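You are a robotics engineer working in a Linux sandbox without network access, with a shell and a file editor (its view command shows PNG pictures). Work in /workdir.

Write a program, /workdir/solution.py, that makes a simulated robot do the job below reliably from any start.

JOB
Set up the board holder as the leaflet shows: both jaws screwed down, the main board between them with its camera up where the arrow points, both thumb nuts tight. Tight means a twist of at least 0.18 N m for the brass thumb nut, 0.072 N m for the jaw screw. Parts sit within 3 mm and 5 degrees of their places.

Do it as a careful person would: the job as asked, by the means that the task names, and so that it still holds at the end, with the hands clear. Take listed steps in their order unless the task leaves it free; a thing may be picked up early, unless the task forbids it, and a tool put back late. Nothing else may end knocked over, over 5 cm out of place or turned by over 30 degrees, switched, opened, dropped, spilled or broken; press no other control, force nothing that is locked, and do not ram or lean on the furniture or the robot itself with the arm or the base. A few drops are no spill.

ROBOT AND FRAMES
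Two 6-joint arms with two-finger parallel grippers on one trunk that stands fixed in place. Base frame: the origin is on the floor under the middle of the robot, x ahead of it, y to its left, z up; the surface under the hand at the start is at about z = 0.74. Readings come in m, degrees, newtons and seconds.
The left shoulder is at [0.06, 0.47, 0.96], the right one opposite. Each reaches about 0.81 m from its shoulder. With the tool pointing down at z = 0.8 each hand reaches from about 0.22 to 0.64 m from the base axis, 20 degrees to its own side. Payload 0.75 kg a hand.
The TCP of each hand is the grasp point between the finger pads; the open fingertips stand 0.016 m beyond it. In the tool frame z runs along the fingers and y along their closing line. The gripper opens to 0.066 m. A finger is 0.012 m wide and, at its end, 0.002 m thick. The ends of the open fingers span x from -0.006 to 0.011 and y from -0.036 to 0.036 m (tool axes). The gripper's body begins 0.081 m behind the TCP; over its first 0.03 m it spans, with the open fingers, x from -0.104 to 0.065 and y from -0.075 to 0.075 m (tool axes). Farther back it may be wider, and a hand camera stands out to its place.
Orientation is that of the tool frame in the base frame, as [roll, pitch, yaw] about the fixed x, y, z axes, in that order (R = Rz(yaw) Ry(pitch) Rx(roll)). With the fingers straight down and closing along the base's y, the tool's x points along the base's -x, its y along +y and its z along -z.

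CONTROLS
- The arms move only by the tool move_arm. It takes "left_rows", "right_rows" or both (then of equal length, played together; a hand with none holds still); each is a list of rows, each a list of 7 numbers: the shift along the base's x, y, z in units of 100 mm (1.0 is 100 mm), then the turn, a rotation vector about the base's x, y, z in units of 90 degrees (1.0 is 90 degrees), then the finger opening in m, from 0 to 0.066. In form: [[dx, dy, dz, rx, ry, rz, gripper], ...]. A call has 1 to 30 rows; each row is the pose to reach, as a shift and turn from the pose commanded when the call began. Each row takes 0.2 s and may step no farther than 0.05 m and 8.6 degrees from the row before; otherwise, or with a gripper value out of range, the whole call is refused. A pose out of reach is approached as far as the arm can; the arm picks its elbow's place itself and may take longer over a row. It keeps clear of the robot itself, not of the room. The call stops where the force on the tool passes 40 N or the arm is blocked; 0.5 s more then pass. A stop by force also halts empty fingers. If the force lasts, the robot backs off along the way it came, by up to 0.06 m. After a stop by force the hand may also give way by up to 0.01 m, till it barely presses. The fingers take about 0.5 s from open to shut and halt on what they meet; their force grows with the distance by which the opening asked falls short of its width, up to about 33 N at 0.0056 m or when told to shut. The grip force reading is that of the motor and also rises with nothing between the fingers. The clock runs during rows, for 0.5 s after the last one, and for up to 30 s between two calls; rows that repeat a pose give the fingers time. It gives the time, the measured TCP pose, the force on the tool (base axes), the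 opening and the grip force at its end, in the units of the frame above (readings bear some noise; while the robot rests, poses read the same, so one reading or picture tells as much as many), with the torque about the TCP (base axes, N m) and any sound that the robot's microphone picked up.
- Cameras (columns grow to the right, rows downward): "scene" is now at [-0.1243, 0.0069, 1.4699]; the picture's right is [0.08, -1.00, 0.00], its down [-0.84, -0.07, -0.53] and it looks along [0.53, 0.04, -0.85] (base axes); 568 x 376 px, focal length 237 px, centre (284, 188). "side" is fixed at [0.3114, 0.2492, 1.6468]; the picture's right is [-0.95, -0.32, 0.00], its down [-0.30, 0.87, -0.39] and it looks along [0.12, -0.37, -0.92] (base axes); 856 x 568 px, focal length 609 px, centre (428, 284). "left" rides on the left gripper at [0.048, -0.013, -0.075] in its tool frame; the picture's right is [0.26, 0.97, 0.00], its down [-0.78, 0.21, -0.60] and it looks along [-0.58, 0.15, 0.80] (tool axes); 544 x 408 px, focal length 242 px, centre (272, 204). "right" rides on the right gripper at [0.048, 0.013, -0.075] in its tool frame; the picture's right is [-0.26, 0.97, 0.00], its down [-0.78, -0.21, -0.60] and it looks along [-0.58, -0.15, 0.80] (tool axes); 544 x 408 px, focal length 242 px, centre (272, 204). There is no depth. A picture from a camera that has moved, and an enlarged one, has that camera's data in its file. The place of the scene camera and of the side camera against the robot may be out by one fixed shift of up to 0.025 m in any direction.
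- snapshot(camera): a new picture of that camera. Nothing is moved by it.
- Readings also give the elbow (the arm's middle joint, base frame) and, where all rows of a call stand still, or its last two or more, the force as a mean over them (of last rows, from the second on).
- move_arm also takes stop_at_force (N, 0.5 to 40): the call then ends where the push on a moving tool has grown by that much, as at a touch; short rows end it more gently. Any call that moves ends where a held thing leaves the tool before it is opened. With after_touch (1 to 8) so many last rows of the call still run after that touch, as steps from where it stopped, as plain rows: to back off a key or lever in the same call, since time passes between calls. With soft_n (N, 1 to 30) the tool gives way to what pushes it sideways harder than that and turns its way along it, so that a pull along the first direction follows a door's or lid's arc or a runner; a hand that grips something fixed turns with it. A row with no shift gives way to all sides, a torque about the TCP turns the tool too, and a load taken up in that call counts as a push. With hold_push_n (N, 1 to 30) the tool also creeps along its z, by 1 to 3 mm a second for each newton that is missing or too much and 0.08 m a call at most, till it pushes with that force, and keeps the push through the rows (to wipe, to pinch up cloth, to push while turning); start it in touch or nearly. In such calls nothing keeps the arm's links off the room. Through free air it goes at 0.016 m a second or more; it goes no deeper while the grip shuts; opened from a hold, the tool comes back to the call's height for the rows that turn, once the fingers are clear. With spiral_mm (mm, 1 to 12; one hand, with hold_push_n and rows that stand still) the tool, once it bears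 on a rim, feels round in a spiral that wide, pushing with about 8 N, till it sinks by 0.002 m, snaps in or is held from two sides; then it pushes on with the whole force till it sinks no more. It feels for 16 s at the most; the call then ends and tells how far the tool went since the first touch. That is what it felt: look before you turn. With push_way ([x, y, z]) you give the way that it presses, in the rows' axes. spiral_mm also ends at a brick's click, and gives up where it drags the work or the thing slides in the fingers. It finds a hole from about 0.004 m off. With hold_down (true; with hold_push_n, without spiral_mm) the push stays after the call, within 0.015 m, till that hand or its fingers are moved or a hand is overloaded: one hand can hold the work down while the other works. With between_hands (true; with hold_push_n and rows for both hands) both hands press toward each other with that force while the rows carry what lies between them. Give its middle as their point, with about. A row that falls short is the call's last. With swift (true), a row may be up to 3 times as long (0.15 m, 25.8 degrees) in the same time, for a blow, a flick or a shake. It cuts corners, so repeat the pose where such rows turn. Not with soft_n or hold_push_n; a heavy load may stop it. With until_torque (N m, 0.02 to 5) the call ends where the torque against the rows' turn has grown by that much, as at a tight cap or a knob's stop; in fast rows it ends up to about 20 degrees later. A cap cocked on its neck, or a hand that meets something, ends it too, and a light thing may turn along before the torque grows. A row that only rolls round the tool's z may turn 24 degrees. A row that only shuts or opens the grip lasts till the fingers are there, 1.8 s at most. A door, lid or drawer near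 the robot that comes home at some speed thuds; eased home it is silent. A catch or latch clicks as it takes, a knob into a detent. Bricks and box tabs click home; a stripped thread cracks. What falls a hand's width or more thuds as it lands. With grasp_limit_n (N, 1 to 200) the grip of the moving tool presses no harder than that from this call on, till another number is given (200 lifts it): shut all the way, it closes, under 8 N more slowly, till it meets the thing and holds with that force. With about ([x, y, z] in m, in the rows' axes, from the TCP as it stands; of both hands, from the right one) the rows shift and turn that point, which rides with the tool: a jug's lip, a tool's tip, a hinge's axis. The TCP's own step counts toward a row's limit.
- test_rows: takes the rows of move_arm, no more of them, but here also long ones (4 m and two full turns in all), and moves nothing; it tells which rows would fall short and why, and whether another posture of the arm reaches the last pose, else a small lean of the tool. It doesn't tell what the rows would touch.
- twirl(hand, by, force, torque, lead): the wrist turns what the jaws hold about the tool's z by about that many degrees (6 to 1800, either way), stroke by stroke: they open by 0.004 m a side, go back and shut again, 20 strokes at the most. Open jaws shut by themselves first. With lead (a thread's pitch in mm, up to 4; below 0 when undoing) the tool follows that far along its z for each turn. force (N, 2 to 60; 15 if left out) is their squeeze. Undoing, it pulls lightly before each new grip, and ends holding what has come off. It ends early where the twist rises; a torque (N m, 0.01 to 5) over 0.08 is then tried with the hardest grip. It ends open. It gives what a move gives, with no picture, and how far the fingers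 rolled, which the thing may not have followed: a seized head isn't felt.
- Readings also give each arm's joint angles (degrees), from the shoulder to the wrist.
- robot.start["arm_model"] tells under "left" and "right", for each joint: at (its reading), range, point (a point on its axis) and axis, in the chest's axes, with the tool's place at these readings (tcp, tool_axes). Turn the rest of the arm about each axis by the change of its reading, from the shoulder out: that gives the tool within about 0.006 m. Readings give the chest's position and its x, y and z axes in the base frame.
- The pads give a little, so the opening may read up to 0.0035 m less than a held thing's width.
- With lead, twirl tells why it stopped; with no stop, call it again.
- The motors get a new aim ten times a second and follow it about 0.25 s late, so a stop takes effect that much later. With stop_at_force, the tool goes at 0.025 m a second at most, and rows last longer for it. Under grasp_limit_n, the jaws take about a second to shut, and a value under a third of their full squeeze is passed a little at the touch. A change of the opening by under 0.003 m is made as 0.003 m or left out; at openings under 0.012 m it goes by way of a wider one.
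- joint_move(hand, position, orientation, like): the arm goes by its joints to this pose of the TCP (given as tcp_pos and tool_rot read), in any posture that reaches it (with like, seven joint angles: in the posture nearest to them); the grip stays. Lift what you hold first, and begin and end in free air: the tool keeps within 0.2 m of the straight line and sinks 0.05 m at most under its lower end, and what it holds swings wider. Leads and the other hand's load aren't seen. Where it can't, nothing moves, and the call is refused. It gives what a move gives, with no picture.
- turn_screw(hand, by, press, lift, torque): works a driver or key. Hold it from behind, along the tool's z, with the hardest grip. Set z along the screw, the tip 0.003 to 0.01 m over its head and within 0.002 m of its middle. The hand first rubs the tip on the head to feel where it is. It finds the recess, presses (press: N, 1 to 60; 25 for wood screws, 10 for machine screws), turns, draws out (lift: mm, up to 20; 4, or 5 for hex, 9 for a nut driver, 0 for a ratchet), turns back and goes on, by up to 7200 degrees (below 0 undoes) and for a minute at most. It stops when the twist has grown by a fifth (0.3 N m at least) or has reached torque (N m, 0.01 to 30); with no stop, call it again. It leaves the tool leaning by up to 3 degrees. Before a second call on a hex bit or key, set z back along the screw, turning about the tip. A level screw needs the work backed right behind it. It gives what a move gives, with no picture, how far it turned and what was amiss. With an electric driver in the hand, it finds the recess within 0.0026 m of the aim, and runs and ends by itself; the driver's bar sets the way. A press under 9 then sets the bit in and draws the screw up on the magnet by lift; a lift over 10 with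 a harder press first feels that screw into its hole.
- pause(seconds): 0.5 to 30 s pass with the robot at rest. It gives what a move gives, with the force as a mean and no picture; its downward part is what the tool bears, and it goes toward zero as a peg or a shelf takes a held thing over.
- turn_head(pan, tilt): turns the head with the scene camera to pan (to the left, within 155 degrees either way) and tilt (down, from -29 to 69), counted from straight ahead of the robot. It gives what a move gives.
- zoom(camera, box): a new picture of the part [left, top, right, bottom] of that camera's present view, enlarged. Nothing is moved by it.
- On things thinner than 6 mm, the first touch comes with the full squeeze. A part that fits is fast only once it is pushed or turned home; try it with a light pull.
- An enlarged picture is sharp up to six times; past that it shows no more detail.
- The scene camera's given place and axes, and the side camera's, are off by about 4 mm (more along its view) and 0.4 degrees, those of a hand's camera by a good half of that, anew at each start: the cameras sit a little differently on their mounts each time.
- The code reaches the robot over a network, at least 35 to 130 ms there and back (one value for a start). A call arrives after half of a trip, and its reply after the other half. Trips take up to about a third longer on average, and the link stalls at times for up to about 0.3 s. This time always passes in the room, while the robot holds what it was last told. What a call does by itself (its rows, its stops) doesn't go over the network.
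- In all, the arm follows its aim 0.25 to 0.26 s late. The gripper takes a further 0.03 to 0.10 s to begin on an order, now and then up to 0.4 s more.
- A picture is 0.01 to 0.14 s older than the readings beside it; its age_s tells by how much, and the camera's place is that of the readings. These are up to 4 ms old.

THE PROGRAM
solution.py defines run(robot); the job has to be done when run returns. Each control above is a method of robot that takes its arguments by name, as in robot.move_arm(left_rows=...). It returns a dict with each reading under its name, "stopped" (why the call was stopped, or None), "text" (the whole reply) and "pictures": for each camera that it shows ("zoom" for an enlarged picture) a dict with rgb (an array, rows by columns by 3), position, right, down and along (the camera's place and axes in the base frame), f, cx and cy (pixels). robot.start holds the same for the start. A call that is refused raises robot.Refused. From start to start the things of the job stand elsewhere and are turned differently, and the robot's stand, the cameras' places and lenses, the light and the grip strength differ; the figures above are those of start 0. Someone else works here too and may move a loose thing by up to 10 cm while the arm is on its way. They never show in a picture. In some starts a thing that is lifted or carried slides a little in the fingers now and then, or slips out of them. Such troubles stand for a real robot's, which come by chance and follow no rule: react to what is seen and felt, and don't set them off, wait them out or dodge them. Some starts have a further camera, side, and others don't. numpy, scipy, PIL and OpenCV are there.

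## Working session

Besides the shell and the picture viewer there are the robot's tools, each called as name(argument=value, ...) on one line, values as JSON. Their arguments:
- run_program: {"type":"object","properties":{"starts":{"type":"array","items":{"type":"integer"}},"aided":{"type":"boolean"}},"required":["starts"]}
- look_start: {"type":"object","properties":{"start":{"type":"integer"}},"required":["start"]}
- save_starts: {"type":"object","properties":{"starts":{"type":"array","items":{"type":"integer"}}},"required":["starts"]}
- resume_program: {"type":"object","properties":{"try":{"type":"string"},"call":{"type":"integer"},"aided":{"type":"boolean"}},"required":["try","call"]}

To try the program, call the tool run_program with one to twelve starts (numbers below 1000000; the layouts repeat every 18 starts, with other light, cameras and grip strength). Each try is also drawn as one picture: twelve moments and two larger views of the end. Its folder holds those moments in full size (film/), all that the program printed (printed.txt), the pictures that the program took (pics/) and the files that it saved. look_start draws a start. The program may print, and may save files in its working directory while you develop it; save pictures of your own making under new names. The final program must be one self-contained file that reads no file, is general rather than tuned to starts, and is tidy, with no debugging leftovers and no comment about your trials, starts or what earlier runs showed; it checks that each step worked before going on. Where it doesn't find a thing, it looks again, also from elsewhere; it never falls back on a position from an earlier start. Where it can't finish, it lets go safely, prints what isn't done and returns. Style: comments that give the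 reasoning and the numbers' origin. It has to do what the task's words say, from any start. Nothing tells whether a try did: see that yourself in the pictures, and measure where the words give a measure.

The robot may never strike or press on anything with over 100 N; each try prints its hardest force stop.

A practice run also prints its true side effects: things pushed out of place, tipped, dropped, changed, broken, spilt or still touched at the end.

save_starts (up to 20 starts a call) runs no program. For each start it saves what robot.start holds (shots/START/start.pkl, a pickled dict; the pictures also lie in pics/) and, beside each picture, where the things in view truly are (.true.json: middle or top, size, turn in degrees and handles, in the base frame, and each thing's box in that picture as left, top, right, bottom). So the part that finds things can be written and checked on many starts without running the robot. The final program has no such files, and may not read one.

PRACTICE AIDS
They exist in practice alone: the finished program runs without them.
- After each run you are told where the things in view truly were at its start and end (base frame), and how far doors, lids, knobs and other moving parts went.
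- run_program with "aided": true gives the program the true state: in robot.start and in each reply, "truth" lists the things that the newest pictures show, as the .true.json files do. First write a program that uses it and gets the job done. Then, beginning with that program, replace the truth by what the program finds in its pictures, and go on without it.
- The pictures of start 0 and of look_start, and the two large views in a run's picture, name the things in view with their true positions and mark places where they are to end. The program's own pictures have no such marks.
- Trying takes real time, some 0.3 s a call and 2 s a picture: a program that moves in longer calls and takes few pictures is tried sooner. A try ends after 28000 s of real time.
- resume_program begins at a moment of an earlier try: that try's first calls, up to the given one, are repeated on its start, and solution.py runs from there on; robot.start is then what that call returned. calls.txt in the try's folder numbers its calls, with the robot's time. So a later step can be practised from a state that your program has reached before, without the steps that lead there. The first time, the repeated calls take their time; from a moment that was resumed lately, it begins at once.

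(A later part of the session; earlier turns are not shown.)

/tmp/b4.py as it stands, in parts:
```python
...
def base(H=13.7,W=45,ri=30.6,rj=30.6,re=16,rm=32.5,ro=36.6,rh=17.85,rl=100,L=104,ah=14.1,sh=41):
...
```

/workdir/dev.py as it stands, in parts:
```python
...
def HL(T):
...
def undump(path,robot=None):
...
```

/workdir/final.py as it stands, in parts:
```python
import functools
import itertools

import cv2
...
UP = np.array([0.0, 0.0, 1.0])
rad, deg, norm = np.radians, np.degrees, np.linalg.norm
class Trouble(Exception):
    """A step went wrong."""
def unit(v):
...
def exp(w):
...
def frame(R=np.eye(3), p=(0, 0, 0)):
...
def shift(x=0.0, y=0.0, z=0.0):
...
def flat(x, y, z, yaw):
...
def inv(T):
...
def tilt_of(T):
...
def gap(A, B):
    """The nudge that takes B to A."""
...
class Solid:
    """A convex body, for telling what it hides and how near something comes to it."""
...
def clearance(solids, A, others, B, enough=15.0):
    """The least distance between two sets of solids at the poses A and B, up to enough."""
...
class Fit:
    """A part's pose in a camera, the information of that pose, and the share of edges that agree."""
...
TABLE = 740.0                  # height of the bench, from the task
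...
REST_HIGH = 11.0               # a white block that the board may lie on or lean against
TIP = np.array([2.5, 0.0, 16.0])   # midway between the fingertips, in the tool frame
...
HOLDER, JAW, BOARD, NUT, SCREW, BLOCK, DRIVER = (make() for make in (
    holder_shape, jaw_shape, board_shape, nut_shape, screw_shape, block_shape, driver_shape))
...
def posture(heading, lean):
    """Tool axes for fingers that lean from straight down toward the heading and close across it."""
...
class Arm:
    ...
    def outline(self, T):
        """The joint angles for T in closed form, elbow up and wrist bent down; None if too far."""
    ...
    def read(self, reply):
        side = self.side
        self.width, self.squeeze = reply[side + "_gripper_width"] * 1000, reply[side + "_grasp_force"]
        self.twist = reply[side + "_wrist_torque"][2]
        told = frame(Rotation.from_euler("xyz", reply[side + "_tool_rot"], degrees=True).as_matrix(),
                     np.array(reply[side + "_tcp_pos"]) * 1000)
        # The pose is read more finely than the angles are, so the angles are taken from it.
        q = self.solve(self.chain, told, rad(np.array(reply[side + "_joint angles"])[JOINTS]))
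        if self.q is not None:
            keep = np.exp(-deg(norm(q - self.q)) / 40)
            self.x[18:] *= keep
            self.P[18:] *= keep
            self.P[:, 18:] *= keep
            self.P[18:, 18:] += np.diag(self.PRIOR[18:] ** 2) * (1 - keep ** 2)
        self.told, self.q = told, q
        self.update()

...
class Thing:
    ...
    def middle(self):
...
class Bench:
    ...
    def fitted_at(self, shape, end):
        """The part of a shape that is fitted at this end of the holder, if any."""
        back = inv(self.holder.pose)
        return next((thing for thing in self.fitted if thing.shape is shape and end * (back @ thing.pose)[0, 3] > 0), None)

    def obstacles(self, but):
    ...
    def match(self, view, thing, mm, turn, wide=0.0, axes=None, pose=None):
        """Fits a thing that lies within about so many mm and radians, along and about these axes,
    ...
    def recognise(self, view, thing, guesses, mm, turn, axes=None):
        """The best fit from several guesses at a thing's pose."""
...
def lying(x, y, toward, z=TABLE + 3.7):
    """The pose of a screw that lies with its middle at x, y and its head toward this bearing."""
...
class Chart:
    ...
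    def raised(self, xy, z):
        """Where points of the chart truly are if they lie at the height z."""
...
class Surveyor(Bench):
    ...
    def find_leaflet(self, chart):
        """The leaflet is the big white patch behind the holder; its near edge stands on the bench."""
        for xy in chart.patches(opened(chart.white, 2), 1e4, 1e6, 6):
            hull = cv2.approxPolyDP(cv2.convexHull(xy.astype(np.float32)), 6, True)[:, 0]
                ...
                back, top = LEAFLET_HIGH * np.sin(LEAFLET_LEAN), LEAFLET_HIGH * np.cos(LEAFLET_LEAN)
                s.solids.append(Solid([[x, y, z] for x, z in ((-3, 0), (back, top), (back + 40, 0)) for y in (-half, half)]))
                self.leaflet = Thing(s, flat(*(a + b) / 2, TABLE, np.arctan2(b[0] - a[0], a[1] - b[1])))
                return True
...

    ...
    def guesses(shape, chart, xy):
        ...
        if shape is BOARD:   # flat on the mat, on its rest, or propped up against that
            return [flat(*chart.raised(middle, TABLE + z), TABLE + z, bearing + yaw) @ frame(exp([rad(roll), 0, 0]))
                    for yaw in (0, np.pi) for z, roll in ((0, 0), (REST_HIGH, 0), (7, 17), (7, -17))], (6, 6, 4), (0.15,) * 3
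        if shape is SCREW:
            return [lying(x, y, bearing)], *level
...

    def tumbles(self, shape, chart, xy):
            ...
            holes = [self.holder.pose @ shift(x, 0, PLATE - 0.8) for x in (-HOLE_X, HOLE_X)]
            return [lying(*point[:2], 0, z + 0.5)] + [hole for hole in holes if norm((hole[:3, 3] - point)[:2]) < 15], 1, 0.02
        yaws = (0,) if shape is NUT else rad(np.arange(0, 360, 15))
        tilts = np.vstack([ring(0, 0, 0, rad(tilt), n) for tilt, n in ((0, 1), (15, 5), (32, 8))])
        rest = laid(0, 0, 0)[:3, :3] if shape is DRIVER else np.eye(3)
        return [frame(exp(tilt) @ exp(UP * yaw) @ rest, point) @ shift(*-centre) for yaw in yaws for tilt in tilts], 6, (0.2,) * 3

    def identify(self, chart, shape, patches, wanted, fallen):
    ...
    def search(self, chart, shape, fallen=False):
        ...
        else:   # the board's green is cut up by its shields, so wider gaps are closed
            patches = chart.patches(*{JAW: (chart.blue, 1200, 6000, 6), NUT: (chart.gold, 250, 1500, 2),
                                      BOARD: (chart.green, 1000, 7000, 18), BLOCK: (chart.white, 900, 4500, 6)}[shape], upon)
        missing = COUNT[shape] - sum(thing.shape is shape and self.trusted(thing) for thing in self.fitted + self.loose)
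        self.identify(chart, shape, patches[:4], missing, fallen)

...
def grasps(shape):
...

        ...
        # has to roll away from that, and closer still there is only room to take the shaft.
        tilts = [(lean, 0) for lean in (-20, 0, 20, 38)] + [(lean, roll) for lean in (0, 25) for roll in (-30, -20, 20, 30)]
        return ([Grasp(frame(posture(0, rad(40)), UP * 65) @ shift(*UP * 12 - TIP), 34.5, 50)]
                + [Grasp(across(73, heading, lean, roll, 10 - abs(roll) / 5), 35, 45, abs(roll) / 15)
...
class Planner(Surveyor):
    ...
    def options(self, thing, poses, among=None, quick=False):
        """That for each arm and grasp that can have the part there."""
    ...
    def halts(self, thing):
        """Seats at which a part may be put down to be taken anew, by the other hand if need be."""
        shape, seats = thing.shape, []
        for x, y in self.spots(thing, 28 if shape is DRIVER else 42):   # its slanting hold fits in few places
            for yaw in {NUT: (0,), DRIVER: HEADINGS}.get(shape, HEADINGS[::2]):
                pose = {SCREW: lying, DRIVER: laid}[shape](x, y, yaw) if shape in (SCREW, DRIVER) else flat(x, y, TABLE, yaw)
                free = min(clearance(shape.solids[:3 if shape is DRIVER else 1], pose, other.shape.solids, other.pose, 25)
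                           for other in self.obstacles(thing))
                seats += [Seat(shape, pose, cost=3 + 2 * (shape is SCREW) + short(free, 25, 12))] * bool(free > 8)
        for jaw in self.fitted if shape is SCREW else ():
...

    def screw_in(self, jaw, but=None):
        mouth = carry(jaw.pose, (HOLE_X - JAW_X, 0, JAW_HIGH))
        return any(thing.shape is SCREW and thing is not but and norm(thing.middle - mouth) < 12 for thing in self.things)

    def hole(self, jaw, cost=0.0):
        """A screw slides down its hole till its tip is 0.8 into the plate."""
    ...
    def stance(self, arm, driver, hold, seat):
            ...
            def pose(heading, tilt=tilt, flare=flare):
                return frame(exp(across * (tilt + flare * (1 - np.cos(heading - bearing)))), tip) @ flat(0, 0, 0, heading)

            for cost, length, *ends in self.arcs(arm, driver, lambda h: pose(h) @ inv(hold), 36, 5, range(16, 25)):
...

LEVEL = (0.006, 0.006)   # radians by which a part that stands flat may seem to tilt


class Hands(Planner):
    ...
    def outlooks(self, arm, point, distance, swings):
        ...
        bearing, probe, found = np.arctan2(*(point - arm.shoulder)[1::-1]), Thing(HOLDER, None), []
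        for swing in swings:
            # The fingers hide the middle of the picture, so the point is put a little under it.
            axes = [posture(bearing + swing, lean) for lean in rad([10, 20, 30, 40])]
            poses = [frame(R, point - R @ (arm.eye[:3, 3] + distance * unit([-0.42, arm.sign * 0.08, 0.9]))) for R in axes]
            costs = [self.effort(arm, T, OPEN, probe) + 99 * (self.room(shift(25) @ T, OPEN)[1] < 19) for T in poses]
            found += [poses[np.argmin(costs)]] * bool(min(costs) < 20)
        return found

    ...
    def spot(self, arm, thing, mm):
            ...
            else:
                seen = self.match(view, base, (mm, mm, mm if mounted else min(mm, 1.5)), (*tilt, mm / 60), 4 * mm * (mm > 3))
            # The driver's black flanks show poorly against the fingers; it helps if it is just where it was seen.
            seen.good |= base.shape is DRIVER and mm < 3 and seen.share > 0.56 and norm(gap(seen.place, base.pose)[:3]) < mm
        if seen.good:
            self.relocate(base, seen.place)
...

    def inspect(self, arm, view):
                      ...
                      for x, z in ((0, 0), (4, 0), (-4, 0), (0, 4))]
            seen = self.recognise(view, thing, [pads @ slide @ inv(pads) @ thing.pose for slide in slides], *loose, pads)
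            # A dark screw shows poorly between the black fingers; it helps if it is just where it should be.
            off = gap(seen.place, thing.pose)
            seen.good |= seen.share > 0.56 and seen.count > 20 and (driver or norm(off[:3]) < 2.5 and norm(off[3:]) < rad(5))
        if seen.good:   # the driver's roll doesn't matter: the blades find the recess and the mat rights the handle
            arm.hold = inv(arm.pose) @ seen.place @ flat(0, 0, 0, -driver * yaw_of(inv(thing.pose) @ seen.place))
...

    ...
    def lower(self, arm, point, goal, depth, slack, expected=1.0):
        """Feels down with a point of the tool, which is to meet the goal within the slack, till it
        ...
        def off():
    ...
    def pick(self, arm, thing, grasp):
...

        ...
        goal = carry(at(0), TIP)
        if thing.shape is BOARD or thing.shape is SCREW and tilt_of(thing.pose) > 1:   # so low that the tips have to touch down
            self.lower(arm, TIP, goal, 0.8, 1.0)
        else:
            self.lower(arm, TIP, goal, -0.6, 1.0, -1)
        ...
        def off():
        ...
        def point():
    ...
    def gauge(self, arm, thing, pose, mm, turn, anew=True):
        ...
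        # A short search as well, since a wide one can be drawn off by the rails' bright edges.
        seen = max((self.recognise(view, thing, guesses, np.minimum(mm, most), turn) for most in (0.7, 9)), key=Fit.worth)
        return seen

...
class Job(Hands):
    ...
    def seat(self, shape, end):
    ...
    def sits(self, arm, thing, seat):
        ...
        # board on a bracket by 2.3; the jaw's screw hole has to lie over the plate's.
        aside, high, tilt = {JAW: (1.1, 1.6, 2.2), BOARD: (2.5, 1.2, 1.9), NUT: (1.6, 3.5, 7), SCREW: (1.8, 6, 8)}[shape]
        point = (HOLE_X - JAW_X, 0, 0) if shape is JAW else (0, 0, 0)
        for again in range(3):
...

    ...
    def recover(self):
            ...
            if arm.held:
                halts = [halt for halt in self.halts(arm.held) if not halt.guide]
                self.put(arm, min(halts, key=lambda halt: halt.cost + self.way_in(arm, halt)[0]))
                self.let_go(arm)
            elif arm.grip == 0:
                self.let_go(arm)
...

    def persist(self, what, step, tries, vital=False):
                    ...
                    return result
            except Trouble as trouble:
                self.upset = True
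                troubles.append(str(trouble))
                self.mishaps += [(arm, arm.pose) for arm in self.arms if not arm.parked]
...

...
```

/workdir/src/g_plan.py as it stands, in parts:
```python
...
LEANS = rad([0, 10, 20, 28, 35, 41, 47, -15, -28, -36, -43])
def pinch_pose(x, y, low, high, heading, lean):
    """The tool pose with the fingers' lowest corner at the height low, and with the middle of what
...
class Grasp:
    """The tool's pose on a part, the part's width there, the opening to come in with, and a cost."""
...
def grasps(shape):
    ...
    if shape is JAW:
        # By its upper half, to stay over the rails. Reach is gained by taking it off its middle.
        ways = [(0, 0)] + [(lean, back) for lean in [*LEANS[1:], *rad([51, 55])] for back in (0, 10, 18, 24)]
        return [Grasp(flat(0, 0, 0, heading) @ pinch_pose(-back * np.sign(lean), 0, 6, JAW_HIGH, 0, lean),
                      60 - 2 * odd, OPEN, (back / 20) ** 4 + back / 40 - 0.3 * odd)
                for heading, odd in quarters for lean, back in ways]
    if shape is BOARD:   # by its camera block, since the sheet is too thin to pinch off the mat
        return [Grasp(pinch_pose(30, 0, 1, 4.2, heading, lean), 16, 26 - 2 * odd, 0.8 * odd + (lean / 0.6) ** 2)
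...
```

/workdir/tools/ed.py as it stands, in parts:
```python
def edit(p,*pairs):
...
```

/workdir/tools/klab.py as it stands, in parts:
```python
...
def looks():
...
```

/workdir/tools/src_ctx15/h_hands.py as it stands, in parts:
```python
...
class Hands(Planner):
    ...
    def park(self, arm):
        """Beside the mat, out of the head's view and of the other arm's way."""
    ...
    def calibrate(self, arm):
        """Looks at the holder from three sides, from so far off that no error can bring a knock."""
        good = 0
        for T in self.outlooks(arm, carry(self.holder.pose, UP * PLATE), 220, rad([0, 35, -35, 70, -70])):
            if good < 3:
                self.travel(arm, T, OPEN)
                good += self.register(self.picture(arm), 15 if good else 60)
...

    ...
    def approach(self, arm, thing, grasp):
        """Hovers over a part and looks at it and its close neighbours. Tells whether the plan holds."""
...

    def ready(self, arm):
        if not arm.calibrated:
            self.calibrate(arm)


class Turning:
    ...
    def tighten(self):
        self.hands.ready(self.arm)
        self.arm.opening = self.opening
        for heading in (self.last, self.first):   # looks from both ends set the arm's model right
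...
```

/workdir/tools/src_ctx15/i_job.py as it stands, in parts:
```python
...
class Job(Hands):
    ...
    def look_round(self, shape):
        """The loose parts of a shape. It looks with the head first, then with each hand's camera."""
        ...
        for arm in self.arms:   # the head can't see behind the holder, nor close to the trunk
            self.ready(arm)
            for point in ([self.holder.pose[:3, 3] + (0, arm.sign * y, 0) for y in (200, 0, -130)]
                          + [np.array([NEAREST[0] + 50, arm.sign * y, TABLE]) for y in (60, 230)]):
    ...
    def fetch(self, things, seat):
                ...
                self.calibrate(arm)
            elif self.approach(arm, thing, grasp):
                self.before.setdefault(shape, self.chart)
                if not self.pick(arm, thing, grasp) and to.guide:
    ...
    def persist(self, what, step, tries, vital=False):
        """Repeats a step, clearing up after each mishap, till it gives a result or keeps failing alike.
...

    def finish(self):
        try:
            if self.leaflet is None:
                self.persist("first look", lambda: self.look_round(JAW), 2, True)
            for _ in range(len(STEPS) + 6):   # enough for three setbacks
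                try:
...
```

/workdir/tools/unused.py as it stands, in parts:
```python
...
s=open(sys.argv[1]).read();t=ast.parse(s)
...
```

```bash
cd /workdir; python - <<'EOF'
exec(open('tools/ed.py').read())
edit('a_geom.py',('import functools\nimport itertools\n','''"""Sets up the board holder as its leaflet shows: the jaws go on the studs, a screw goes through each
and is tightened with the driver, the board goes between the brackets, and the thumb nuts are tightened.

Things are found by their colour in the head's picture and placed by fitting their edges. The bolted
holder is the common reference: each picture of it from a hand's camera corrects that arm's model, as
the readings alone miss the holes by far more than their clearance. Each part is looked at before it
is taken, in the fingers, and in its seat; a step that fails is cleared up and planned anew.
"""

import functools
import itertools
'''))
edit('d_arm.py',('''        self.width, self.squeeze = reply[side + "_gripper_width"] * 1000, reply[side + "_grasp_force"]
        self.twist = reply[side + "_wrist_torque"][2]
''','''        self.width, self.twist = reply[side + "_gripper_width"] * 1000, reply[side + "_wrist_torque"][2]
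        self.squeeze = reply[side + "_grasp_force"]   #dbg
'''))
edit('e_bench.py',('''        back = inv(self.holder.pose)
        return next((thing for thing in self.fitted if thing.shape is shape and end * (back @ thing.pose)[0, 3] > 0), None)
''','''        for thing in self.fitted:
            if thing.shape is shape and end * (inv(self.holder.pose) @ thing.pose)[0, 3] > 0:
                return thing
        return None
'''))
edit('f_survey.py',('''                s.solids.append(Solid([[x, y, z] for x, z in ((-3, 0), (back, top), (back + 40, 0)) for y in (-half, half)]))
''','''                profile = (-3, 0), (back, top), (back + 40, 0)
                s.solids.append(Solid([[x, y, z] for x, z in profile for y in (-half, half)]))
'''),
('''            return [flat(*chart.raised(middle, TABLE + z), TABLE + z, bearing + yaw) @ frame(exp([rad(roll), 0, 0]))
                    for yaw in (0, np.pi) for z, roll in ((0, 0), (REST_HIGH, 0), (7, 17), (7, -17))], (6, 6, 4), (0.15,) * 3
''','''            poses = [flat(*chart.raised(middle, TABLE + z), TABLE + z, bearing + yaw) @ frame(exp([rad(roll), 0, 0]))
                     for yaw in (0, np.pi) for z, roll in ((0, 0), (REST_HIGH, 0), (7, 17), (7, -17))]
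            return poses, (6, 6, 4), (0.15,) * 3
'''),
('''            return [lying(*point[:2], 0, z + 0.5)] + [hole for hole in holes if norm((hole[:3, 3] - point)[:2]) < 15], 1, 0.02
''','''            close = [hole for hole in holes if norm((hole[:3, 3] - point)[:2]) < 15]
            return [lying(*point[:2], 0, z + 0.5), *close], 1, 0.02
'''),
('''        return [frame(exp(tilt) @ exp(UP * yaw) @ rest, point) @ shift(*-centre) for yaw in yaws for tilt in tilts], 6, (0.2,) * 3
''','''        poses = [frame(exp(tilt) @ exp(UP * yaw) @ rest, point) @ shift(*-centre) for yaw in yaws for tilt in tilts]
        return poses, 6, (0.2,) * 3
'''),
('''            patches = chart.patches(*{JAW: (chart.blue, 1200, 6000, 6), NUT: (chart.gold, 250, 1500, 2),
                                      BOARD: (chart.green, 1000, 7000, 18), BLOCK: (chart.white, 900, 4500, 6)}[shape], upon)
''','''            looks = {JAW: (chart.blue, 1200, 6000, 6), NUT: (chart.gold, 250, 1500, 2),
                     BOARD: (chart.green, 1000, 7000, 18), BLOCK: (chart.white, 900, 4500, 6)}
            patches = chart.patches(*looks[shape], upon)
'''))
edit('g_plan.py',('''        tilts = [(lean, 0) for lean in (-20, 0, 20, 38)] + [(lean, roll) for lean in (0, 25) for roll in (-30, -20, 20, 30)]
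''','''        tilts = [*itertools.product((-20, 0, 20, 38), (0,)), *itertools.product((0, 25), (-30, -20, 20, 30))]
'''),
('''        shape, seats = thing.shape, []
''','''        shape, seats = thing.shape, []
        rest = {SCREW: lying, DRIVER: laid}.get(shape, lambda x, y, yaw: flat(x, y, TABLE, yaw))
        solids = shape.solids[:3 if shape is DRIVER else 1]
'''),
('''                pose = {SCREW: lying, DRIVER: laid}[shape](x, y, yaw) if shape in (SCREW, DRIVER) else flat(x, y, TABLE, yaw)
                free = min(clearance(shape.solids[:3 if shape is DRIVER else 1], pose, other.shape.solids, other.pose, 25)
                           for other in self.obstacles(thing))
''','''                pose = rest(x, y, yaw)
                free = min(clearance(solids, pose, other.shape.solids, other.pose, 25)
                           for other in self.obstacles(thing))
'''),
('''        return any(thing.shape is SCREW and thing is not but and norm(thing.middle - mouth) < 12 for thing in self.things)
''','''        return any(thing.shape is SCREW and norm(thing.middle - mouth) < 12 for thing in self.obstacles(but))
'''),
('''                return frame(exp(across * (tilt + flare * (1 - np.cos(heading - bearing)))), tip) @ flat(0, 0, 0, heading)
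''','''                angle = tilt + flare * (1 - np.cos(heading - bearing))
                return frame(exp(across * angle), tip) @ flat(0, 0, 0, heading)
'''))
edit('h_hands.py',('''        for swing in swings:
            # The fingers hide the middle of the picture, so the point is put a little under it.
            axes = [posture(bearing + swing, lean) for lean in rad([10, 20, 30, 40])]
            poses = [frame(R, point - R @ (arm.eye[:3, 3] + distance * unit([-0.42, arm.sign * 0.08, 0.9]))) for R in axes]
''','''        # The fingers hide the middle of the picture, so the point is put a little under it.
        ahead = arm.eye[:3, 3] + distance * unit([-0.42, arm.sign * 0.08, 0.9])
        for swing in swings:
            axes = [posture(bearing + swing, lean) for lean in rad([10, 20, 30, 40])]
            poses = [frame(R, point - R @ ahead) for R in axes]
'''),
('''                seen = self.match(view, base, (mm, mm, mm if mounted else min(mm, 1.5)), (*tilt, mm / 60), 4 * mm * (mm > 3))
''','''                high = mm if mounted else min(mm, 1.5)
                seen = self.match(view, base, (mm, mm, high), (*tilt, mm / 60), 4 * mm * (mm > 3))
'''),
('''            seen.good |= base.shape is DRIVER and mm < 3 and seen.share > 0.56 and norm(gap(seen.place, base.pose)[:3]) < mm
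''','''            unmoved = norm(gap(seen.place, base.pose)[:3]) < mm < 3
            seen.good |= base.shape is DRIVER and seen.share > FAINT and unmoved
'''),
('''            seen = self.recognise(view, thing, [pads @ slide @ inv(pads) @ thing.pose for slide in slides], *loose, pads)
''','''            guesses = [pads @ slide @ inv(pads) @ thing.pose for slide in slides]
            seen = self.recognise(view, thing, guesses, *loose, pads)
'''),
('''            seen.good |= seen.share > 0.56 and seen.count > 20 and (driver or norm(off[:3]) < 2.5 and norm(off[3:]) < rad(5))
''','''            unmoved = norm(off[:3]) < 2.5 and norm(off[3:]) < rad(5)
            seen.good |= seen.share > FAINT and seen.count > 20 and (driver or unmoved)
'''),
('''        if thing.shape is BOARD or thing.shape is SCREW and tilt_of(thing.pose) > 1:   # so low that the tips have to touch down
            self.lower(arm, TIP, goal, 0.8, 1.0)
''','''        if thing.shape is BOARD or thing.shape is SCREW and tilt_of(thing.pose) > 1:
            self.lower(arm, TIP, goal, 0.8, 1.0)   # these are so low that the tips have to touch down
'''),
('''        seen = max((self.recognise(view, thing, guesses, np.minimum(mm, most), turn) for most in (0.7, 9)), key=Fit.worth)
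''','''        fits = [self.recognise(view, thing, guesses, np.minimum(mm, most), turn) for most in (0.7, 9)]
        seen = max(fits, key=Fit.worth)
'''),
('''LEVEL = (0.006, 0.006)   # radians by which a part that stands flat may seem to tilt
''','''LEVEL = (0.006, 0.006)   # radians by which a part that stands flat may seem to tilt
FAINT = 0.56             # the share of its edges that has to show of a dark part between the black fingers
'''))
edit('i_job.py',('''        aside, high, tilt = {JAW: (1.1, 1.6, 2.2), BOARD: (2.5, 1.2, 1.9), NUT: (1.6, 3.5, 7), SCREW: (1.8, 6, 8)}[shape]
''','''        bounds = {JAW: (1.1, 1.6, 2.2), BOARD: (2.5, 1.2, 1.9), NUT: (1.6, 3.5, 7), SCREW: (1.8, 6, 8)}
        aside, high, tilt = bounds[shape]
'''),
('''                halts = [halt for halt in self.halts(arm.held) if not halt.guide]
''','''                halts = [halt for halt in self.halts(arm.held) if not halt.guide]
                if not halts:
                    raise Trouble("the mat has no room for what the %s hand holds" % arm.side)
'''),
('''            except Trouble as trouble:
                self.upset = True
''','''            except (Trouble, np.linalg.LinAlgError) as trouble:   # a picture may also give a degenerate fit
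                self.upset = True
'''))
EOF
python build.py; awk 'length>120{print FNR": "$0}' final.py; python tools/unused.py final.py; cat src/b_edges.py | sed -n 1,246p | grep -n "#" | cut -c1-140
```

```text
2326 lines
3:# ----------------------------------------------------------------------------------------------
4:# Pictures, and fitting the edges of a known shape to them
5:# ----------------------------------------------------------------------------------------------
7:ANY, DARK, LIGHT, BLUE, GREEN, WARM, BARE = range(7)   # what an edge has on its inner side
27:        self.blockers = []   # (solid, its pose in the camera, margin): what is known to be in the way
59:        self.name, self.spacing, self.rough = name, spacing, rough   # between samples; how far edges may stray
137:        for P, out, kinds in self.skins:   # the outline is the border of what faces the eye
199:    grain = max(1.0, shape.rough * view.f / norm(pose[:3, 3]))   # in pixels
206:            # Neighbouring samples err together, so each counts for less than its own scatter says.
```

run_program(starts=[136,138,139,140,141,142])

```text
start 136: the program ran to its end; ended at 2257 s after 1738 calls; force stops 0; side effects: none; picture: runs/126_start136/film.png
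truly, at the start (base frame, m): blue holder jaw middle [0.469, 0.178, 0.748], turned -173.0 degrees; blue holder jaw middle [0.293, -0.135, 0.748], turned 95.0 degrees; green main board middle [0.268, -0.024, 0.753], turned -103.0 degrees; jaw screw middle [0.37, 0.205, 0.755], turned -90.0 degrees; jaw screw middle [0.37, 0.169, 0.755], turned -90.0 degrees; brass thumb nut middle [0.437, -0.201, 0.746], turned 13.0 degrees; brass thumb nut middle [0.365, -0.284, 0.746], turned -54.0 degrees; stubby screwdriver middle [0.3, 0.132, 0.756], turned -91.0 degrees; leaflet middle [0.649, -0.018, 0.873], turned -82.0 degrees
truly, at the end (base frame, m): blue holder jaw middle [0.435, 0.042, 0.762], turned 89.0 degrees; blue holder jaw middle [0.435, -0.097, 0.762], turned -90.0 degrees; green main board middle [0.435, -0.028, 0.768], turned -90.0 degrees; jaw screw middle [0.435, -0.115, 0.759], turned 13.0 degrees; jaw screw middle [0.435, 0.06, 0.759], turned 107.0 degrees; brass thumb nut middle [0.435, 0.032, 0.773], turned 24.0 degrees; brass thumb nut middle [0.435, -0.087, 0.773], turned -124.0 degrees; stubby screwdriver middle [0.299, 0.132, 0.756], turned -91.0 degrees; yellow screwdriver middle [0.318, -0.735, 0.81], turned 137.0 degrees
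The jaw: it isn't where it was.
The jaw: it slipped out of the fingers.
The board: it slipped out of the fingers.
The thumb nut: it slipped out of the fingers.
The thumb nut: it isn't where it was.

start 138: the program ran to its end; ended at 2180 s after 1783 calls; force stops 0; side effects: none; picture: runs/126_start138/film.png
truly, at the start (base frame, m): blue holder jaw middle [0.602, 0.032, 0.748], turned 60.0 degrees; blue holder jaw middle [0.588, -0.264, 0.748], turned 55.0 degrees; green main board middle [0.353, -0.037, 0.75], turned -89.0 degrees; jaw screw middle [0.42, 0.155, 0.755], turned -90.0 degrees; jaw screw middle [0.42, 0.119, 0.755], turned -90.0 degrees; brass thumb nut middle [0.312, -0.225, 0.746], turned -120.0 degrees; brass thumb nut middle [0.465, -0.354, 0.746], turned -108.0 degrees; stubby screwdriver middle [0.318, 0.113, 0.756], turned -69.0 degrees
truly, at the end (base frame, m): blue holder jaw middle [0.485, -0.009, 0.762], turned 90.0 degrees; blue holder jaw middle [0.485, -0.147, 0.762], turned -90.0 degrees; green main board middle [0.485, -0.078, 0.768], turned -90.0 degrees; jaw screw middle [0.485, 0.01, 0.759], turned 106.0 degrees; jaw screw middle [0.485, -0.166, 0.759], turned -22.0 degrees; brass thumb nut middle [0.485, -0.018, 0.773], turned 96.0 degrees; brass thumb nut middle [0.485, -0.138, 0.773], turned -76.0 degrees; stubby screwdriver middle [0.319, 0.112, 0.756], turned -70.0 degrees; yellow screwdriver middle [0.367, -0.785, 0.81], turned 137.0 degrees
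The thumb nut: it slipped out of the fingers.
The thumb nut: it slipped out of the fingers.

start 139: the program ran to its end; ended at 2558 s after 2062 calls; force stops 0; side effects: none; picture: runs/126_start139/film.png
truly, at the start (base frame, m): blue holder jaw middle [0.575, 0.187, 0.748], turned 153.0 degrees; blue holder jaw middle [0.563, -0.212, 0.748], turned 18.0 degrees; green main board middle [0.439, -0.132, 0.742], turned -72.0 degrees; jaw screw middle [0.47, 0.205, 0.755], turned -90.0 degrees; jaw screw middle [0.47, 0.169, 0.755], turned -90.0 degrees; brass thumb nut middle [0.345, -0.139, 0.746], turned 148.0 degrees; brass thumb nut middle [0.559, -0.286, 0.746], turned -97.0 degrees; stubby screwdriver middle [0.415, 0.107, 0.756], turned -68.0 degrees; leaflet middle [0.754, -0.121, 0.873], turned -80.0 degrees
truly, at the end (base frame, m): blue holder jaw middle [0.535, 0.042, 0.762], turned 91.0 degrees; blue holder jaw middle [0.535, -0.096, 0.762], turned -89.0 degrees; green main board middle [0.535, -0.027, 0.768], turned -90.0 degrees; jaw screw middle [0.535, -0.116, 0.759], turned 50.0 degrees; jaw screw middle [0.535, 0.06, 0.759], turned -62.0 degrees; brass thumb nut middle [0.535, 0.032, 0.773], turned 111.0 degrees; brass thumb nut middle [0.535, -0.088, 0.773], turned -87.0 degrees; stubby screwdriver middle [0.416, 0.106, 0.756], turned -69.0 degrees; yellow screwdriver middle [0.417, -0.735, 0.81], turned 137.0 degrees
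The turning of the screw: the left arm was stopped: stopped in row 3 (left hand): the held thing left the tool; the commanded pose is now the measured one.

start 140: the program ran to its end; ended at 2594 s after 2109 calls; force stops 0; side effects: none; picture: runs/126_start140/film.png
truly, at the start (base frame, m): blue holder jaw middle [0.543, 0.156, 0.748], turned 21.0 degrees; blue holder jaw middle [0.545, -0.291, 0.748], turned -19.0 degrees; green main board middle [0.385, -0.151, 0.748], turned -89.0 degrees; jaw screw middle [0.47, 0.155, 0.755], turned -90.0 degrees; jaw screw middle [0.453, 0.043, 0.743], turned 9.0 degrees; brass thumb nut middle [0.467, -0.216, 0.746], turned -99.0 degrees; brass thumb nut middle [0.562, -0.374, 0.746], turned -98.0 degrees; stubby screwdriver middle [0.374, 0.051, 0.756], turned -69.0 degrees
truly, at the end (base frame, m): blue holder jaw middle [0.535, -0.008, 0.762], turned 90.0 degrees; blue holder jaw middle [0.535, -0.147, 0.762], turned -90.0 degrees; green main board middle [0.535, -0.079, 0.768], turned -90.0 degrees; jaw screw middle [0.535, -0.166, 0.759], turned -17.0 degrees; jaw screw middle [0.535, 0.01, 0.759], turned 103.0 degrees; brass thumb nut middle [0.535, -0.018, 0.773], turned 37.0 degrees; brass thumb nut middle [0.535, -0.138, 0.773], turned 30.0 degrees; stubby screwdriver middle [0.373, 0.052, 0.756], turned -69.0 degrees; yellow screwdriver middle [0.417, -0.785, 0.81], turned 137.0 degrees
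The driver's return: it isn't where it was.

start 141: the program ran to its end; ended at 3075 s after 2758 calls; force stops 0; side effects: none; picture: runs/126_start141/film.png
truly, at the start (base frame, m): blue holder jaw middle [0.625, 0.121, 0.748], turned -156.0 degrees; blue holder jaw middle [0.59, -0.319, 0.748], turned -2.0 degrees; green main board middle [0.453, -0.169, 0.742], turned -121.0 degrees; jaw screw middle [0.52, 0.155, 0.755], turned -90.0 degrees; jaw screw middle [0.52, 0.119, 0.755], turned -90.0 degrees; brass thumb nut middle [0.46, -0.258, 0.746], turned -113.0 degrees; brass thumb nut middle [0.393, -0.279, 0.746], turned -65.0 degrees; stubby screwdriver middle [0.437, 0.108, 0.756], turned -98.0 degrees
truly, at the end (base frame, m): blue holder jaw middle [0.585, -0.008, 0.762], turned 90.0 degrees; blue holder jaw middle [0.585, -0.147, 0.762], turned -90.0 degrees; green main board middle [0.584, -0.077, 0.768], turned -90.0 degrees; jaw screw middle [0.585, -0.166, 0.759], turned 29.0 degrees; jaw screw middle [0.585, 0.01, 0.759], turned -38.0 degrees; brass thumb nut middle [0.585, -0.018, 0.773], turned 111.0 degrees; brass thumb nut middle [0.585, -0.138, 0.773], turned 81.0 degrees; stubby screwdriver middle [0.439, 0.109, 0.756], turned -98.0 degrees; yellow screwdriver middle [0.467, -0.785, 0.81], turned 137.0 degrees
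The jaw: no hand can take it there.
The jaw: no hand can take it there.
The jaw: no loose jaw is to be had.
The board: it sits askew.

start 142: the program ran to its end; ended at 2388 s after 1873 calls; force stops 0; side effects: none; picture: runs/126_start142/film.png
truly, at the start (base frame, m): blue holder jaw middle [0.584, 0.278, 0.748], turned -176.0 degrees; blue holder jaw middle [0.599, -0.121, 0.748], turned 16.0 degrees; green main board middle [0.325, -0.026, 0.742], turned -100.0 degrees; jaw screw middle [0.42, 0.305, 0.755], turned -90.0 degrees; jaw screw middle [0.42, 0.269, 0.755], turned -90.0 degrees; brass thumb nut middle [0.314, -0.113, 0.746], turned -106.0 degrees; brass thumb nut middle [0.412, -0.202, 0.746], turned -55.0 degrees; stubby screwdriver middle [0.309, 0.194, 0.756], turned -61.0 degrees
truly, at the end (base frame, m): blue holder jaw middle [0.485, 0.141, 0.762], turned 90.0 degrees; blue holder jaw middle [0.485, 0.003, 0.762], turned -90.0 degrees; green main board middle [0.485, 0.073, 0.768], turned -90.0 degrees; jaw screw middle [0.485, -0.016, 0.759], turned 80.0 degrees; jaw screw middle [0.485, 0.161, 0.759], turned 85.0 degrees; brass thumb nut middle [0.485, 0.132, 0.773], turned -98.0 degrees; brass thumb nut middle [0.485, 0.013, 0.773], turned 68.0 degrees; yellow screwdriver middle [0.368, -0.635, 0.81], turned 137.0 degrees; stubby screwdriver middle [0.308, 0.196, 0.756], turned -61.0 degrees
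The jaw: it isn't where it was.
The driver's return: it slipped out of the fingers.
```

```bash
cd /workdir; cat solution.py | head -3; tools/sum.sh runs/126_start139 runs/126_start141 | cut -c1-330 | sed 's/held0\.[0-9]*#[0-9]* //g'; for d in runs/125_start13{4,5,7} runs/126_start1{36,38,40,42}; do echo "$d $(tools/sum.sh $d | grep -o '\[[0-9]* steps max[0-9.]*\| t\.[2-9][0-9]' | tr -d '\n')"; done
```

```text
exec(open('/workdir/hook.py').read())
## runs/126_start139
c16 jaw -1 t=12/25: p1 p2 pick l (h-26l19) put cd-26.5 
c93 jaw 1 t=85/92: p-0 p-0 pick r (h108l9) put cd-29.1 
c164 screw 1 t=159/152: p8 pick l (h-179l19) put cd-13.0 p7 pick r (h60l40) put ccd-13.1 sweep r[10 130 -50] run15 care0  
c411 screw -1 t=544/527: p0 pick l (h-179l19) put cd-12.9 sweep l[28 10 -90] <<c842 STOP stopped in row 3 (left hand): the held thing left the tool; the commanded pose is now the measured o>> <<c842 !! tighten the left arm was stopped: stopped in row 3 (left hand): the held thing left the tool; the comm>> run25 care0  sweep l[20
c951 driver -1 t=1182/1070: p11 pick l (h110l-43) stance2,0,0,0,25,-95 idle-0.03..0.21 [20 steps max0.37 >] 
c1058 driver 1 t=1319/1232: p21 put p9 pick r (h-166l-42) stance3,4,4,4,105,-15 idle-0.01..0.23 [14 steps max0.32 >] 
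c1176 driver 0 t=1458/1380: p10 put p0 pick l (h-75l0) put 
c1243 board 0 t=1554/1483: p1 pick r (h108l19) put cd-4.8 
c1307 thumb nut -1 t=1609/1525: p1 pick l (h135l-27) put cd-8.0 sweep l[28 360 270] idle-0.07..0.09 run19 care8 t.06 t.07 t.06 t.05 t.17 t.41 t.35 t.42 
c1769 thumb nut 1 t=2164/1889: p0 pick r (h14l10) put cd-7.9 sweep r[20 110 -30] idle-0.03..0.10 run13 care5 t.07 t.07 t.34 t.39 t.42 end t=2558/2172
## runs/126_start141
c16 jaw -1 t=13/24: scan scan scan scan scan scan scan scan scan scan p16 pick l (h-66l27) put-mat p11 pick r (h89l41) put cd-27.8 
c247 jaw 1 t=248/240: p0 pick r (h-92l-15) put cd-28.1 
c314 screw 1 t=314/296: p9 pick l (h-120l35) put cd-12.5 p3 pick r (h-165l-42) put ccd-13.1 sweep r[10 100 -20] run21 care0  
c688 screw -1 t=787/710: p3 pick l (h-120l35) put cd-12.2 sweep l[41 350 290] run37 care0  
c1252 driver -1 t=1382/1167: p19 p20 pick l (h80l0) put p20 pick l (h-105l-43) stance12,11,3,11,15,-95 idle-0.01..0.24 [14 steps max0.38 >] 
c1398 driver 1 t=1595/1413: p21 put p10 pick r (h-166l-43) stance3,4,4,4,95,-25 idle-0.08..0.18 [16 steps max0.39 >] 
c1521 driver 0 t=1743/1567: p10 put p0 pick l (h-14l0) put 
c1589 board 0 t=1832/1651: p2 pick r (h149l-15) put cd-3.8 gauge0.64#90 <<c1656 !! sits it sits askew>> p2 pick r (h0l19) put ccd-3.5 
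c1719 thumb nut -1 t=1941/1733: p2 pick r (h0l-36) put cd-9.3 sweep r[35 70 10] idle-0.02..0.08 run33 care5 t.06 t.05 t.40 t.35 t.35 
c2331 thumb nut 1 t=2592/2147: p0 pick r (h26l-14) put cccccd-8.9 sweep r[20 90 -30] idle-0.05..0.08 run12 care9 t.07 t.07 t.09 t.09 t.09 t.15 t.36 t.35 t.38 end t=3074/2510
runs/125_start134 [9 steps max0.36[4 steps max0.38 t.41 t.38 t.41 t.20 t.35 t.44 t.44
runs/125_start135 [15 steps max0.40[16 steps max0.39 t.35 t.44 t.45 t.38 t.44 t.38
runs/125_start137 [14 steps max0.40[16 steps max0.35 t.45 t.42 t.41 t.27 t.43 t.47
runs/126_start136 [18 steps max0.37[17 steps max0.35 t.41 t.39 t.41 t.34 t.49 t.42
runs/126_start138 [21 steps max0.40[11 steps max0.40 t.43 t.39 t.38 t.36 t.34 t.35
runs/126_start140 [3 steps max0.38[8 steps max0.36 t.33 t.39 t.39 t.31 t.53 t.47
runs/126_start142 [9 steps max0.39[6 steps max0.36 t.41 t.34 t.35 t.27 t.48 t.39
```

```bash
cd /workdir; grep -v " reg \|step" runs/126_start141/log.txt | sed -n 1,26p | cut -c1-150; grep -v " reg \|step" runs/125_start133/log.txt | sed -n 1,24p | cut -c1-150 | grep -v "survey\|eye"; ls runs/126_start141/*.pkl | head -3
```

```text
c0 eye 0.99 [-2.2 -1.4 -0.1]
c0 eye 0.94 [-1.5 -0.4 -2.7]
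c16 survey jaw(596,-307,746) jaw(634,134,746) nut(399,-266,747) nut(466,-246,747) ard(459,-156,741) ock(528,149,748) rew(528,131,754) rew(528,167,754)
c16 == mount jaw -1 t=13/24
c26 survey jaw(596,-307,746) jaw(634,134,746) nut(399,-266,747) nut(466,-246,747) ard(459,-156,741) ock(528,149,748) rew(528,131,754) rew(528,167,754)
c36 survey jaw(596,-307,746) jaw(634,134,746) nut(399,-266,747) nut(466,-246,747) ard(459,-156,741) ock(528,149,748) rew(528,131,754) rew(528,167,754)
c46 survey jaw(596,-307,746) jaw(634,134,746) nut(399,-266,747) nut(466,-246,747) ard(459,-156,741) ock(528,149,748) rew(528,131,754) rew(528,167,754)
c56 survey jaw(599,-308,746) jaw(636,133,746) nut(402,-267,747) nut(469,-247,747) ard(462,-157,741) ock(530,149,748) rew(530,131,754) rew(530,167,754)
c66 survey jaw(592,-305,746) jaw(631,134,746) nut(463,-245,747) nut(396,-265,747) ard(456,-155,741) ock(525,150,748) rew(525,132,754) rew(525,168,754)
c77 survey jaw(597,-306,746) jaw(634,134,746) nut(467,-245,747) nut(400,-265,747) ard(460,-155,741) ock(528,150,748) rew(528,132,754) rew(528,168,754)
c77 == calibrate left t=42/79
c86 == scan left jaw [592.7 134.5 740.0] t=62/90
c89 == scan left jaw [592.7 -65.5 740.0] t=67/93
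c92 == scan left jaw [592.7 -195.5 740.0] t=70/95
c92 == scan left jaw [226.0 60.0 740.0] t=70/95
c95 == scan left jaw [226.0 230.0 740.0] t=75/99
c98 == calibrate right t=79/102
c108 == scan right jaw [592.7 -265.5 740.0] t=101/116
c111 == scan right jaw [592.7 -65.5 740.0] t=105/119
c114 == scan right jaw [592.7 64.5 740.0] t=110/122
c117 == scan right jaw [226.0 -60.0 740.0] t=113/124
c120 == scan right jaw [226.0 -230.0 740.0] t=119/129
c135 survey jaw(596,-306,746) jaw(634,133,746) nut(399,-266,747) nut(466,-245,747) ard(459,-156,741) ock(528,149,748) rew(528,131,754) rew(528,167,754
c135 plan 15.79 left 58 False
c138 spot 1.00 [-1.5 0.3 -1.3 0.0 0.2 0.1] #1
c138 == pick left jaw (h-66 l27) t=145/153
c15 == mount jaw -1 t=13/24
c24 plan 17.18 left 60 False
c24 == calibrate left t=17/47
c33 plan 24.68 left 60 False
c36 spot 0.99 [0.7 0.7 -1.8 0.1 0.2 0.0] #1
c47 plan 1.18 right 58 True
c47 == calibrate right t=75/106
c56 plan 2.30 right 58 True
c59 spot 0.99 [-0.5 -0.1 -1.9 0.3 0.1 0.2] #2
c59 == pick right jaw (h103 l-27) t=100/121
c61 spot 0.99 [-0.00 0.35 0.43 0.31 0.17 0.03] #3
c74 grip [0.06 -0.32 -0.64 -0.11 -0.56 0.81] 57.60 25.50
c76 held 1.00 181 [-0.05 0.07 -0.23 0.32 -0.05 -0.80] #4
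c76 == put right [528.1 -14.2 753.8] t=114/130
c81 held 0.99 179 [0.04 0.11 -0.25 0.13 -0.19 -0.01] #5
c84 held 1.00 181 [0.01 0.03 0.02 0.02 0.13 0.03] #6
c95 stop [0.1 -0.3 -2.9]
c97 held 1.00 181 [0.01 0.01 0.01 -0.06 -0.23 -0.08] #7
c97 caught? [-0.2 -0.3 -2.9]
runs/126_start141/ck1252_mount.pkl
runs/126_start141/ck1291_put.pkl
runs/126_start141/ck1398_mount.pkl
```

```bash
cd /workdir; cat > tools/jawmargin.py <<'EOF'
exec(open('dev.py').read())
import glob
for run,true,base in (('126_start141',(625,121,-156),(585,-78)),('125_start133',(660,125,-74),(535,-78)),('125_start137',(588,125,-94),(585,-78)),('125_start137',(637,-330,-6),(585,-78)),('125_start131',(634,-196,-24),(535,22))):
    f=sorted(glob.glob('runs/%s/ck*_put.pkl'%run),key=lambda s:int(s.split('ck')[-1].split('_')[0]))[1]
    job=undump(f)[0];job.mishaps=[]
    for a in job.arms: a.held=None
    job.loose=[t for t in job.loose if t.shape is not JAW];job.fitted=[]
    o=job.holder.pose[:2,3]-base
    arm=job.arms[true[1]<-50];u=unit(np.array(true[:2])-arm.shoulder[:2]);row=[]
    for d in (0,5,10,15,20,30,40):
        t=Thing(JAW,flat(*(true[:2]+o+u*d),TABLE,rad(true[2])));job.loose.append(t)
        w=job.options(t,[t.pose]);job.loose.remove(t)
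        row.append('%.0f/%d'%(min([v[0]+k[1].cost for k,v in w.items()],default=np.inf),len(w)))
    print(run,true,[a.calibrated for a in job.arms],row)
EOF
python tools/jawmargin.py
```

```text
126_start141 (625, 121, -156) [True, True] ['1/38', '1/37', '1/34', '1/33', '1/30', '3/23', '5/14']
125_start133 (660, 125, -74) [True, True] ['16/3', 'inf/0', 'inf/0', 'inf/0', 'inf/0', 'inf/0', 'inf/0']
125_start137 (588, 125, -94) [True, True] ['-0/76', '-0/71', '0/56', '0/37', '0/36', '0/32', '1/26']
125_start137 (637, -330, -6) [True, True] ['-0/81', '0/80', '0/78', '0/72', '0/57', '0/34', '0/38']
125_start131 (634, -196, -24) [True, True] ['0/81', '0/76', '0/73', '0/66', '1/60', '1/42', '2/26']
```

```bash
cd /workdir; cat > tools/seatmargin.py <<'EOF'
exec(open('dev.py').read())
import glob,sys
for run in ('126_start141','125_start137','111_start101','108_start33'):
    F=sorted(glob.glob('runs/%s/ck*_put.pkl'%run),key=lambda s:int(s.split('ck')[-1].split('_')[0]))
    job=undump(F[2])[0];job.mishaps=[]
    for a in job.arms: a.held=None
    job.loose=[];job.fitted=[];H=job.holder.pose.copy();row=[]
    for d in (0,4,8,12,16,24):
        job.holder.pose=shift(d)@H;s=job.seat(JAW,-1);t=Thing(JAW,s.pose)
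        w=job.options(t,s.poses)
        row.append('%.0f/%d'%(min([v[0]+k[1].cost for k,v in w.items()],default=np.inf),len(w)))
        if d==0:
            k=min(w,key=lambda k:w[k][0]+k[1].cost);q=k[0].outline(s.pose@k[1].pose);info=(k[0].side,HL(s.pose@k[1].pose),deg(q[1]-k[0].limits[1]).round(1),deg(q[2]+k[0].x[2]-k[0].crank).round(1))
    print(run,row,info)
EOF
python tools/seatmargin.py
```

```text
126_start141 ['6/14', '7/11', '9/7', '11/5', '16/2', 'inf/0'] ('right', '(h179 l-43)', array([170.6,  -3.4]), np.float64(33.1))
125_start137 ['6/13', '7/10', '9/8', '11/5', '15/3', 'inf/0'] ('right', '(h179 l-43)', array([171.1,  -2.9]), np.float64(31.5))
111_start101 ['5/14', '6/11', '8/8', '10/5', '14/3', 'inf/0'] ('right', '(h179 l-43)', array([170.6,  -3.4]), np.float64(32.4))
108_start33 ['5/14', '6/11', '8/8', '10/5', '14/3', 'inf/0'] ('right', '(h179 l-43)', array([170.7,  -3.3]), np.float64(33.3))
```

```bash
cd /workdir; python - <<'EOF'
exec(open('tools/ed.py').read())
edit('g_plan.py',('''        # By its upper half, to stay over the rails. Reach is gained by taking it off its middle.
        ways = [(0, 0)] + [(lean, back) for lean in [*LEANS[1:], *rad([51, 55])] for back in (0, 10, 18, 24)]
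        return [Grasp(flat(0, 0, 0, heading) @ pinch_pose(-back * np.sign(lean), 0, 6, JAW_HIGH, 0, lean),
                      60 - 2 * odd, OPEN, (back / 20) ** 4 + back / 40 - 0.3 * odd)
                for heading, odd in quarters for lean, back in ways]
''','''        # By its upper half, to stay over the rails. Reach is gained by taking it off its middle, and
        # at a pinch by rolling the hand 5 degrees, which sets the tips 3 higher and 3 lower.
        ways = [(0, 0, 0), *itertools.product([*LEANS[1:], *rad([51, 55])], (0, 10, 18, 24), (0,)),
                *itertools.product(rad([47, 51, 55]), (18, 24), (-5, 5))]
        return [Grasp(frame(exp(UP * heading) @ exp([rad(roll), 0, 0]), UP * (6 - abs(roll) / 4))
                      @ pinch_pose(-back * np.sign(lean), 0, 0, JAW_HIGH - 6, 0, lean),
                      60 - 2 * odd, OPEN, (back / 20) ** 4 + back / 40 - 0.3 * odd + 2 * abs(roll))
                for heading, odd in quarters for lean, back, roll in ways]
'''))
edit('i_job.py',('''            if not arm.calibrated:
                self.calibrate(arm)
            elif self.approach(arm, thing, grasp):
''','''            if self.approach(arm, thing, grasp):
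'''),
('''            self.ready(arm)
            for point''','''            self.calibrate(arm)
            for point'''),
('''    def finish(self):
        try:
            if self.leaflet is None:
                self.persist("first look", lambda: self.look_round(JAW), 2, True)
''','''    def prepare(self):
        """Till the arms have been matched to the head's picture, no plan can tell what is in reach."""
        self.look_round(JAW)
        for arm in self.arms:
            self.calibrate(arm)
            self.park(arm)
        return True

    def finish(self):
        try:
            if not all(arm.calibrated for arm in self.arms):
                self.persist("first look", self.prepare, 4, True)
'''))
edit('h_hands.py',('''        """Looks at the holder from three sides, from so far off that no error can bring a knock."""
        good = 0
''','''        """Looks at the holder from three sides, from so far off that no error can bring a knock."""
        if arm.calibrated:
            return
        good = 0
'''),('''
    def ready(self, arm):
        if not arm.calibrated:
            self.calibrate(arm)
''',''),('''        self.hands.ready(self.arm)
''',''))
EOF
python tools/jawmargin.py; python tools/seatmargin.py | head -1; awk '{n=substr($1,2)+0; if(n>=822&&n<=850)print}' runs/126_start139/log.txt | grep -v "reg " | cut -c1-120
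```

```text
126_start141 (625, 121, -156) [True, True] ['1/53', '1/52', '1/46', '1/45', '1/42', '3/35', '5/24']
125_start133 (660, 125, -74) [True, True] ['16/15', '18/9', '25/3', 'inf/0', 'inf/0', 'inf/0', 'inf/0']
125_start137 (588, 125, -94) [True, True] ['-0/89', '-0/86', '0/72', '0/53', '0/51', '0/41', '1/30']
125_start137 (637, -330, -6) [True, True] ['-0/93', '0/90', '0/89', '0/84', '0/67', '0/41', '0/44']
125_start131 (634, -196, -24) [True, True] ['0/105', '0/98', '0/93', '0/84', '1/77', '1/56', '2/40']
126_start141 ['6/25', '7/19', '9/13', '11/11', '16/8', '21/6'] ('right', '(h179 l-43)', array([170.6,  -3.4]), np.float64(33.1))
c822   step False [0.9 -0.1] 1.13
c824 stroke False 98.76 [1.2 -0.6 1.0] 7.40 0.15 False
c828   step True [-2.6 -0.1] 1.13
c829   step False [-0.9 -0.2] 1.63
c830   step False [-0.43 -0.25] 1.13
c831   step True [1.5 0.0] 1.34
c832   step True [1.1 0.4] 1.21
c833   step True [1.1 0.4] 1.11
c834   step True [1.1 0.4] 1.03
c835   step False [1.1 0.4] 1.03
c836   step True [1.1 0.4] 1.04
c837   step False [1.0 0.3] 0.97
c838   step False [0.29 0.43] 1.17
c840 stroke False 100.68 [0.6 0.3 1.0] 3.50 0.07 False
c842 STOP stopped in row 3 (left hand): the held thing left the tool; the commanded pose is now the measured one
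c842 !! tighten the left arm was stopped: stopped in row 3 (left hand): the held thing left the tool; the commanded pose
c846 == tighten screw t=1062/963
c846 sweep 4.93 left [20.0 10.0 -60.0]
c850 gauge 0.88 [0.08 -0.05 0.21 -0.07 -0.06 -0.00] #57
```

```bash
cd /workdir; cat > steps.py <<'EOF'
STEPS[:]=STEPS[:2]
_opt=Planner.options
def options(self,thing,poses,among=None,quick=False):
    r=_opt(self,thing,poses,among,quick)
    if among is None and poses[0][0,3]>640:
        r={k:v for k,v in r.items() if k[1].cost>9}
    return r
Planner.options=options
EOF
```

```text
(no output)
```

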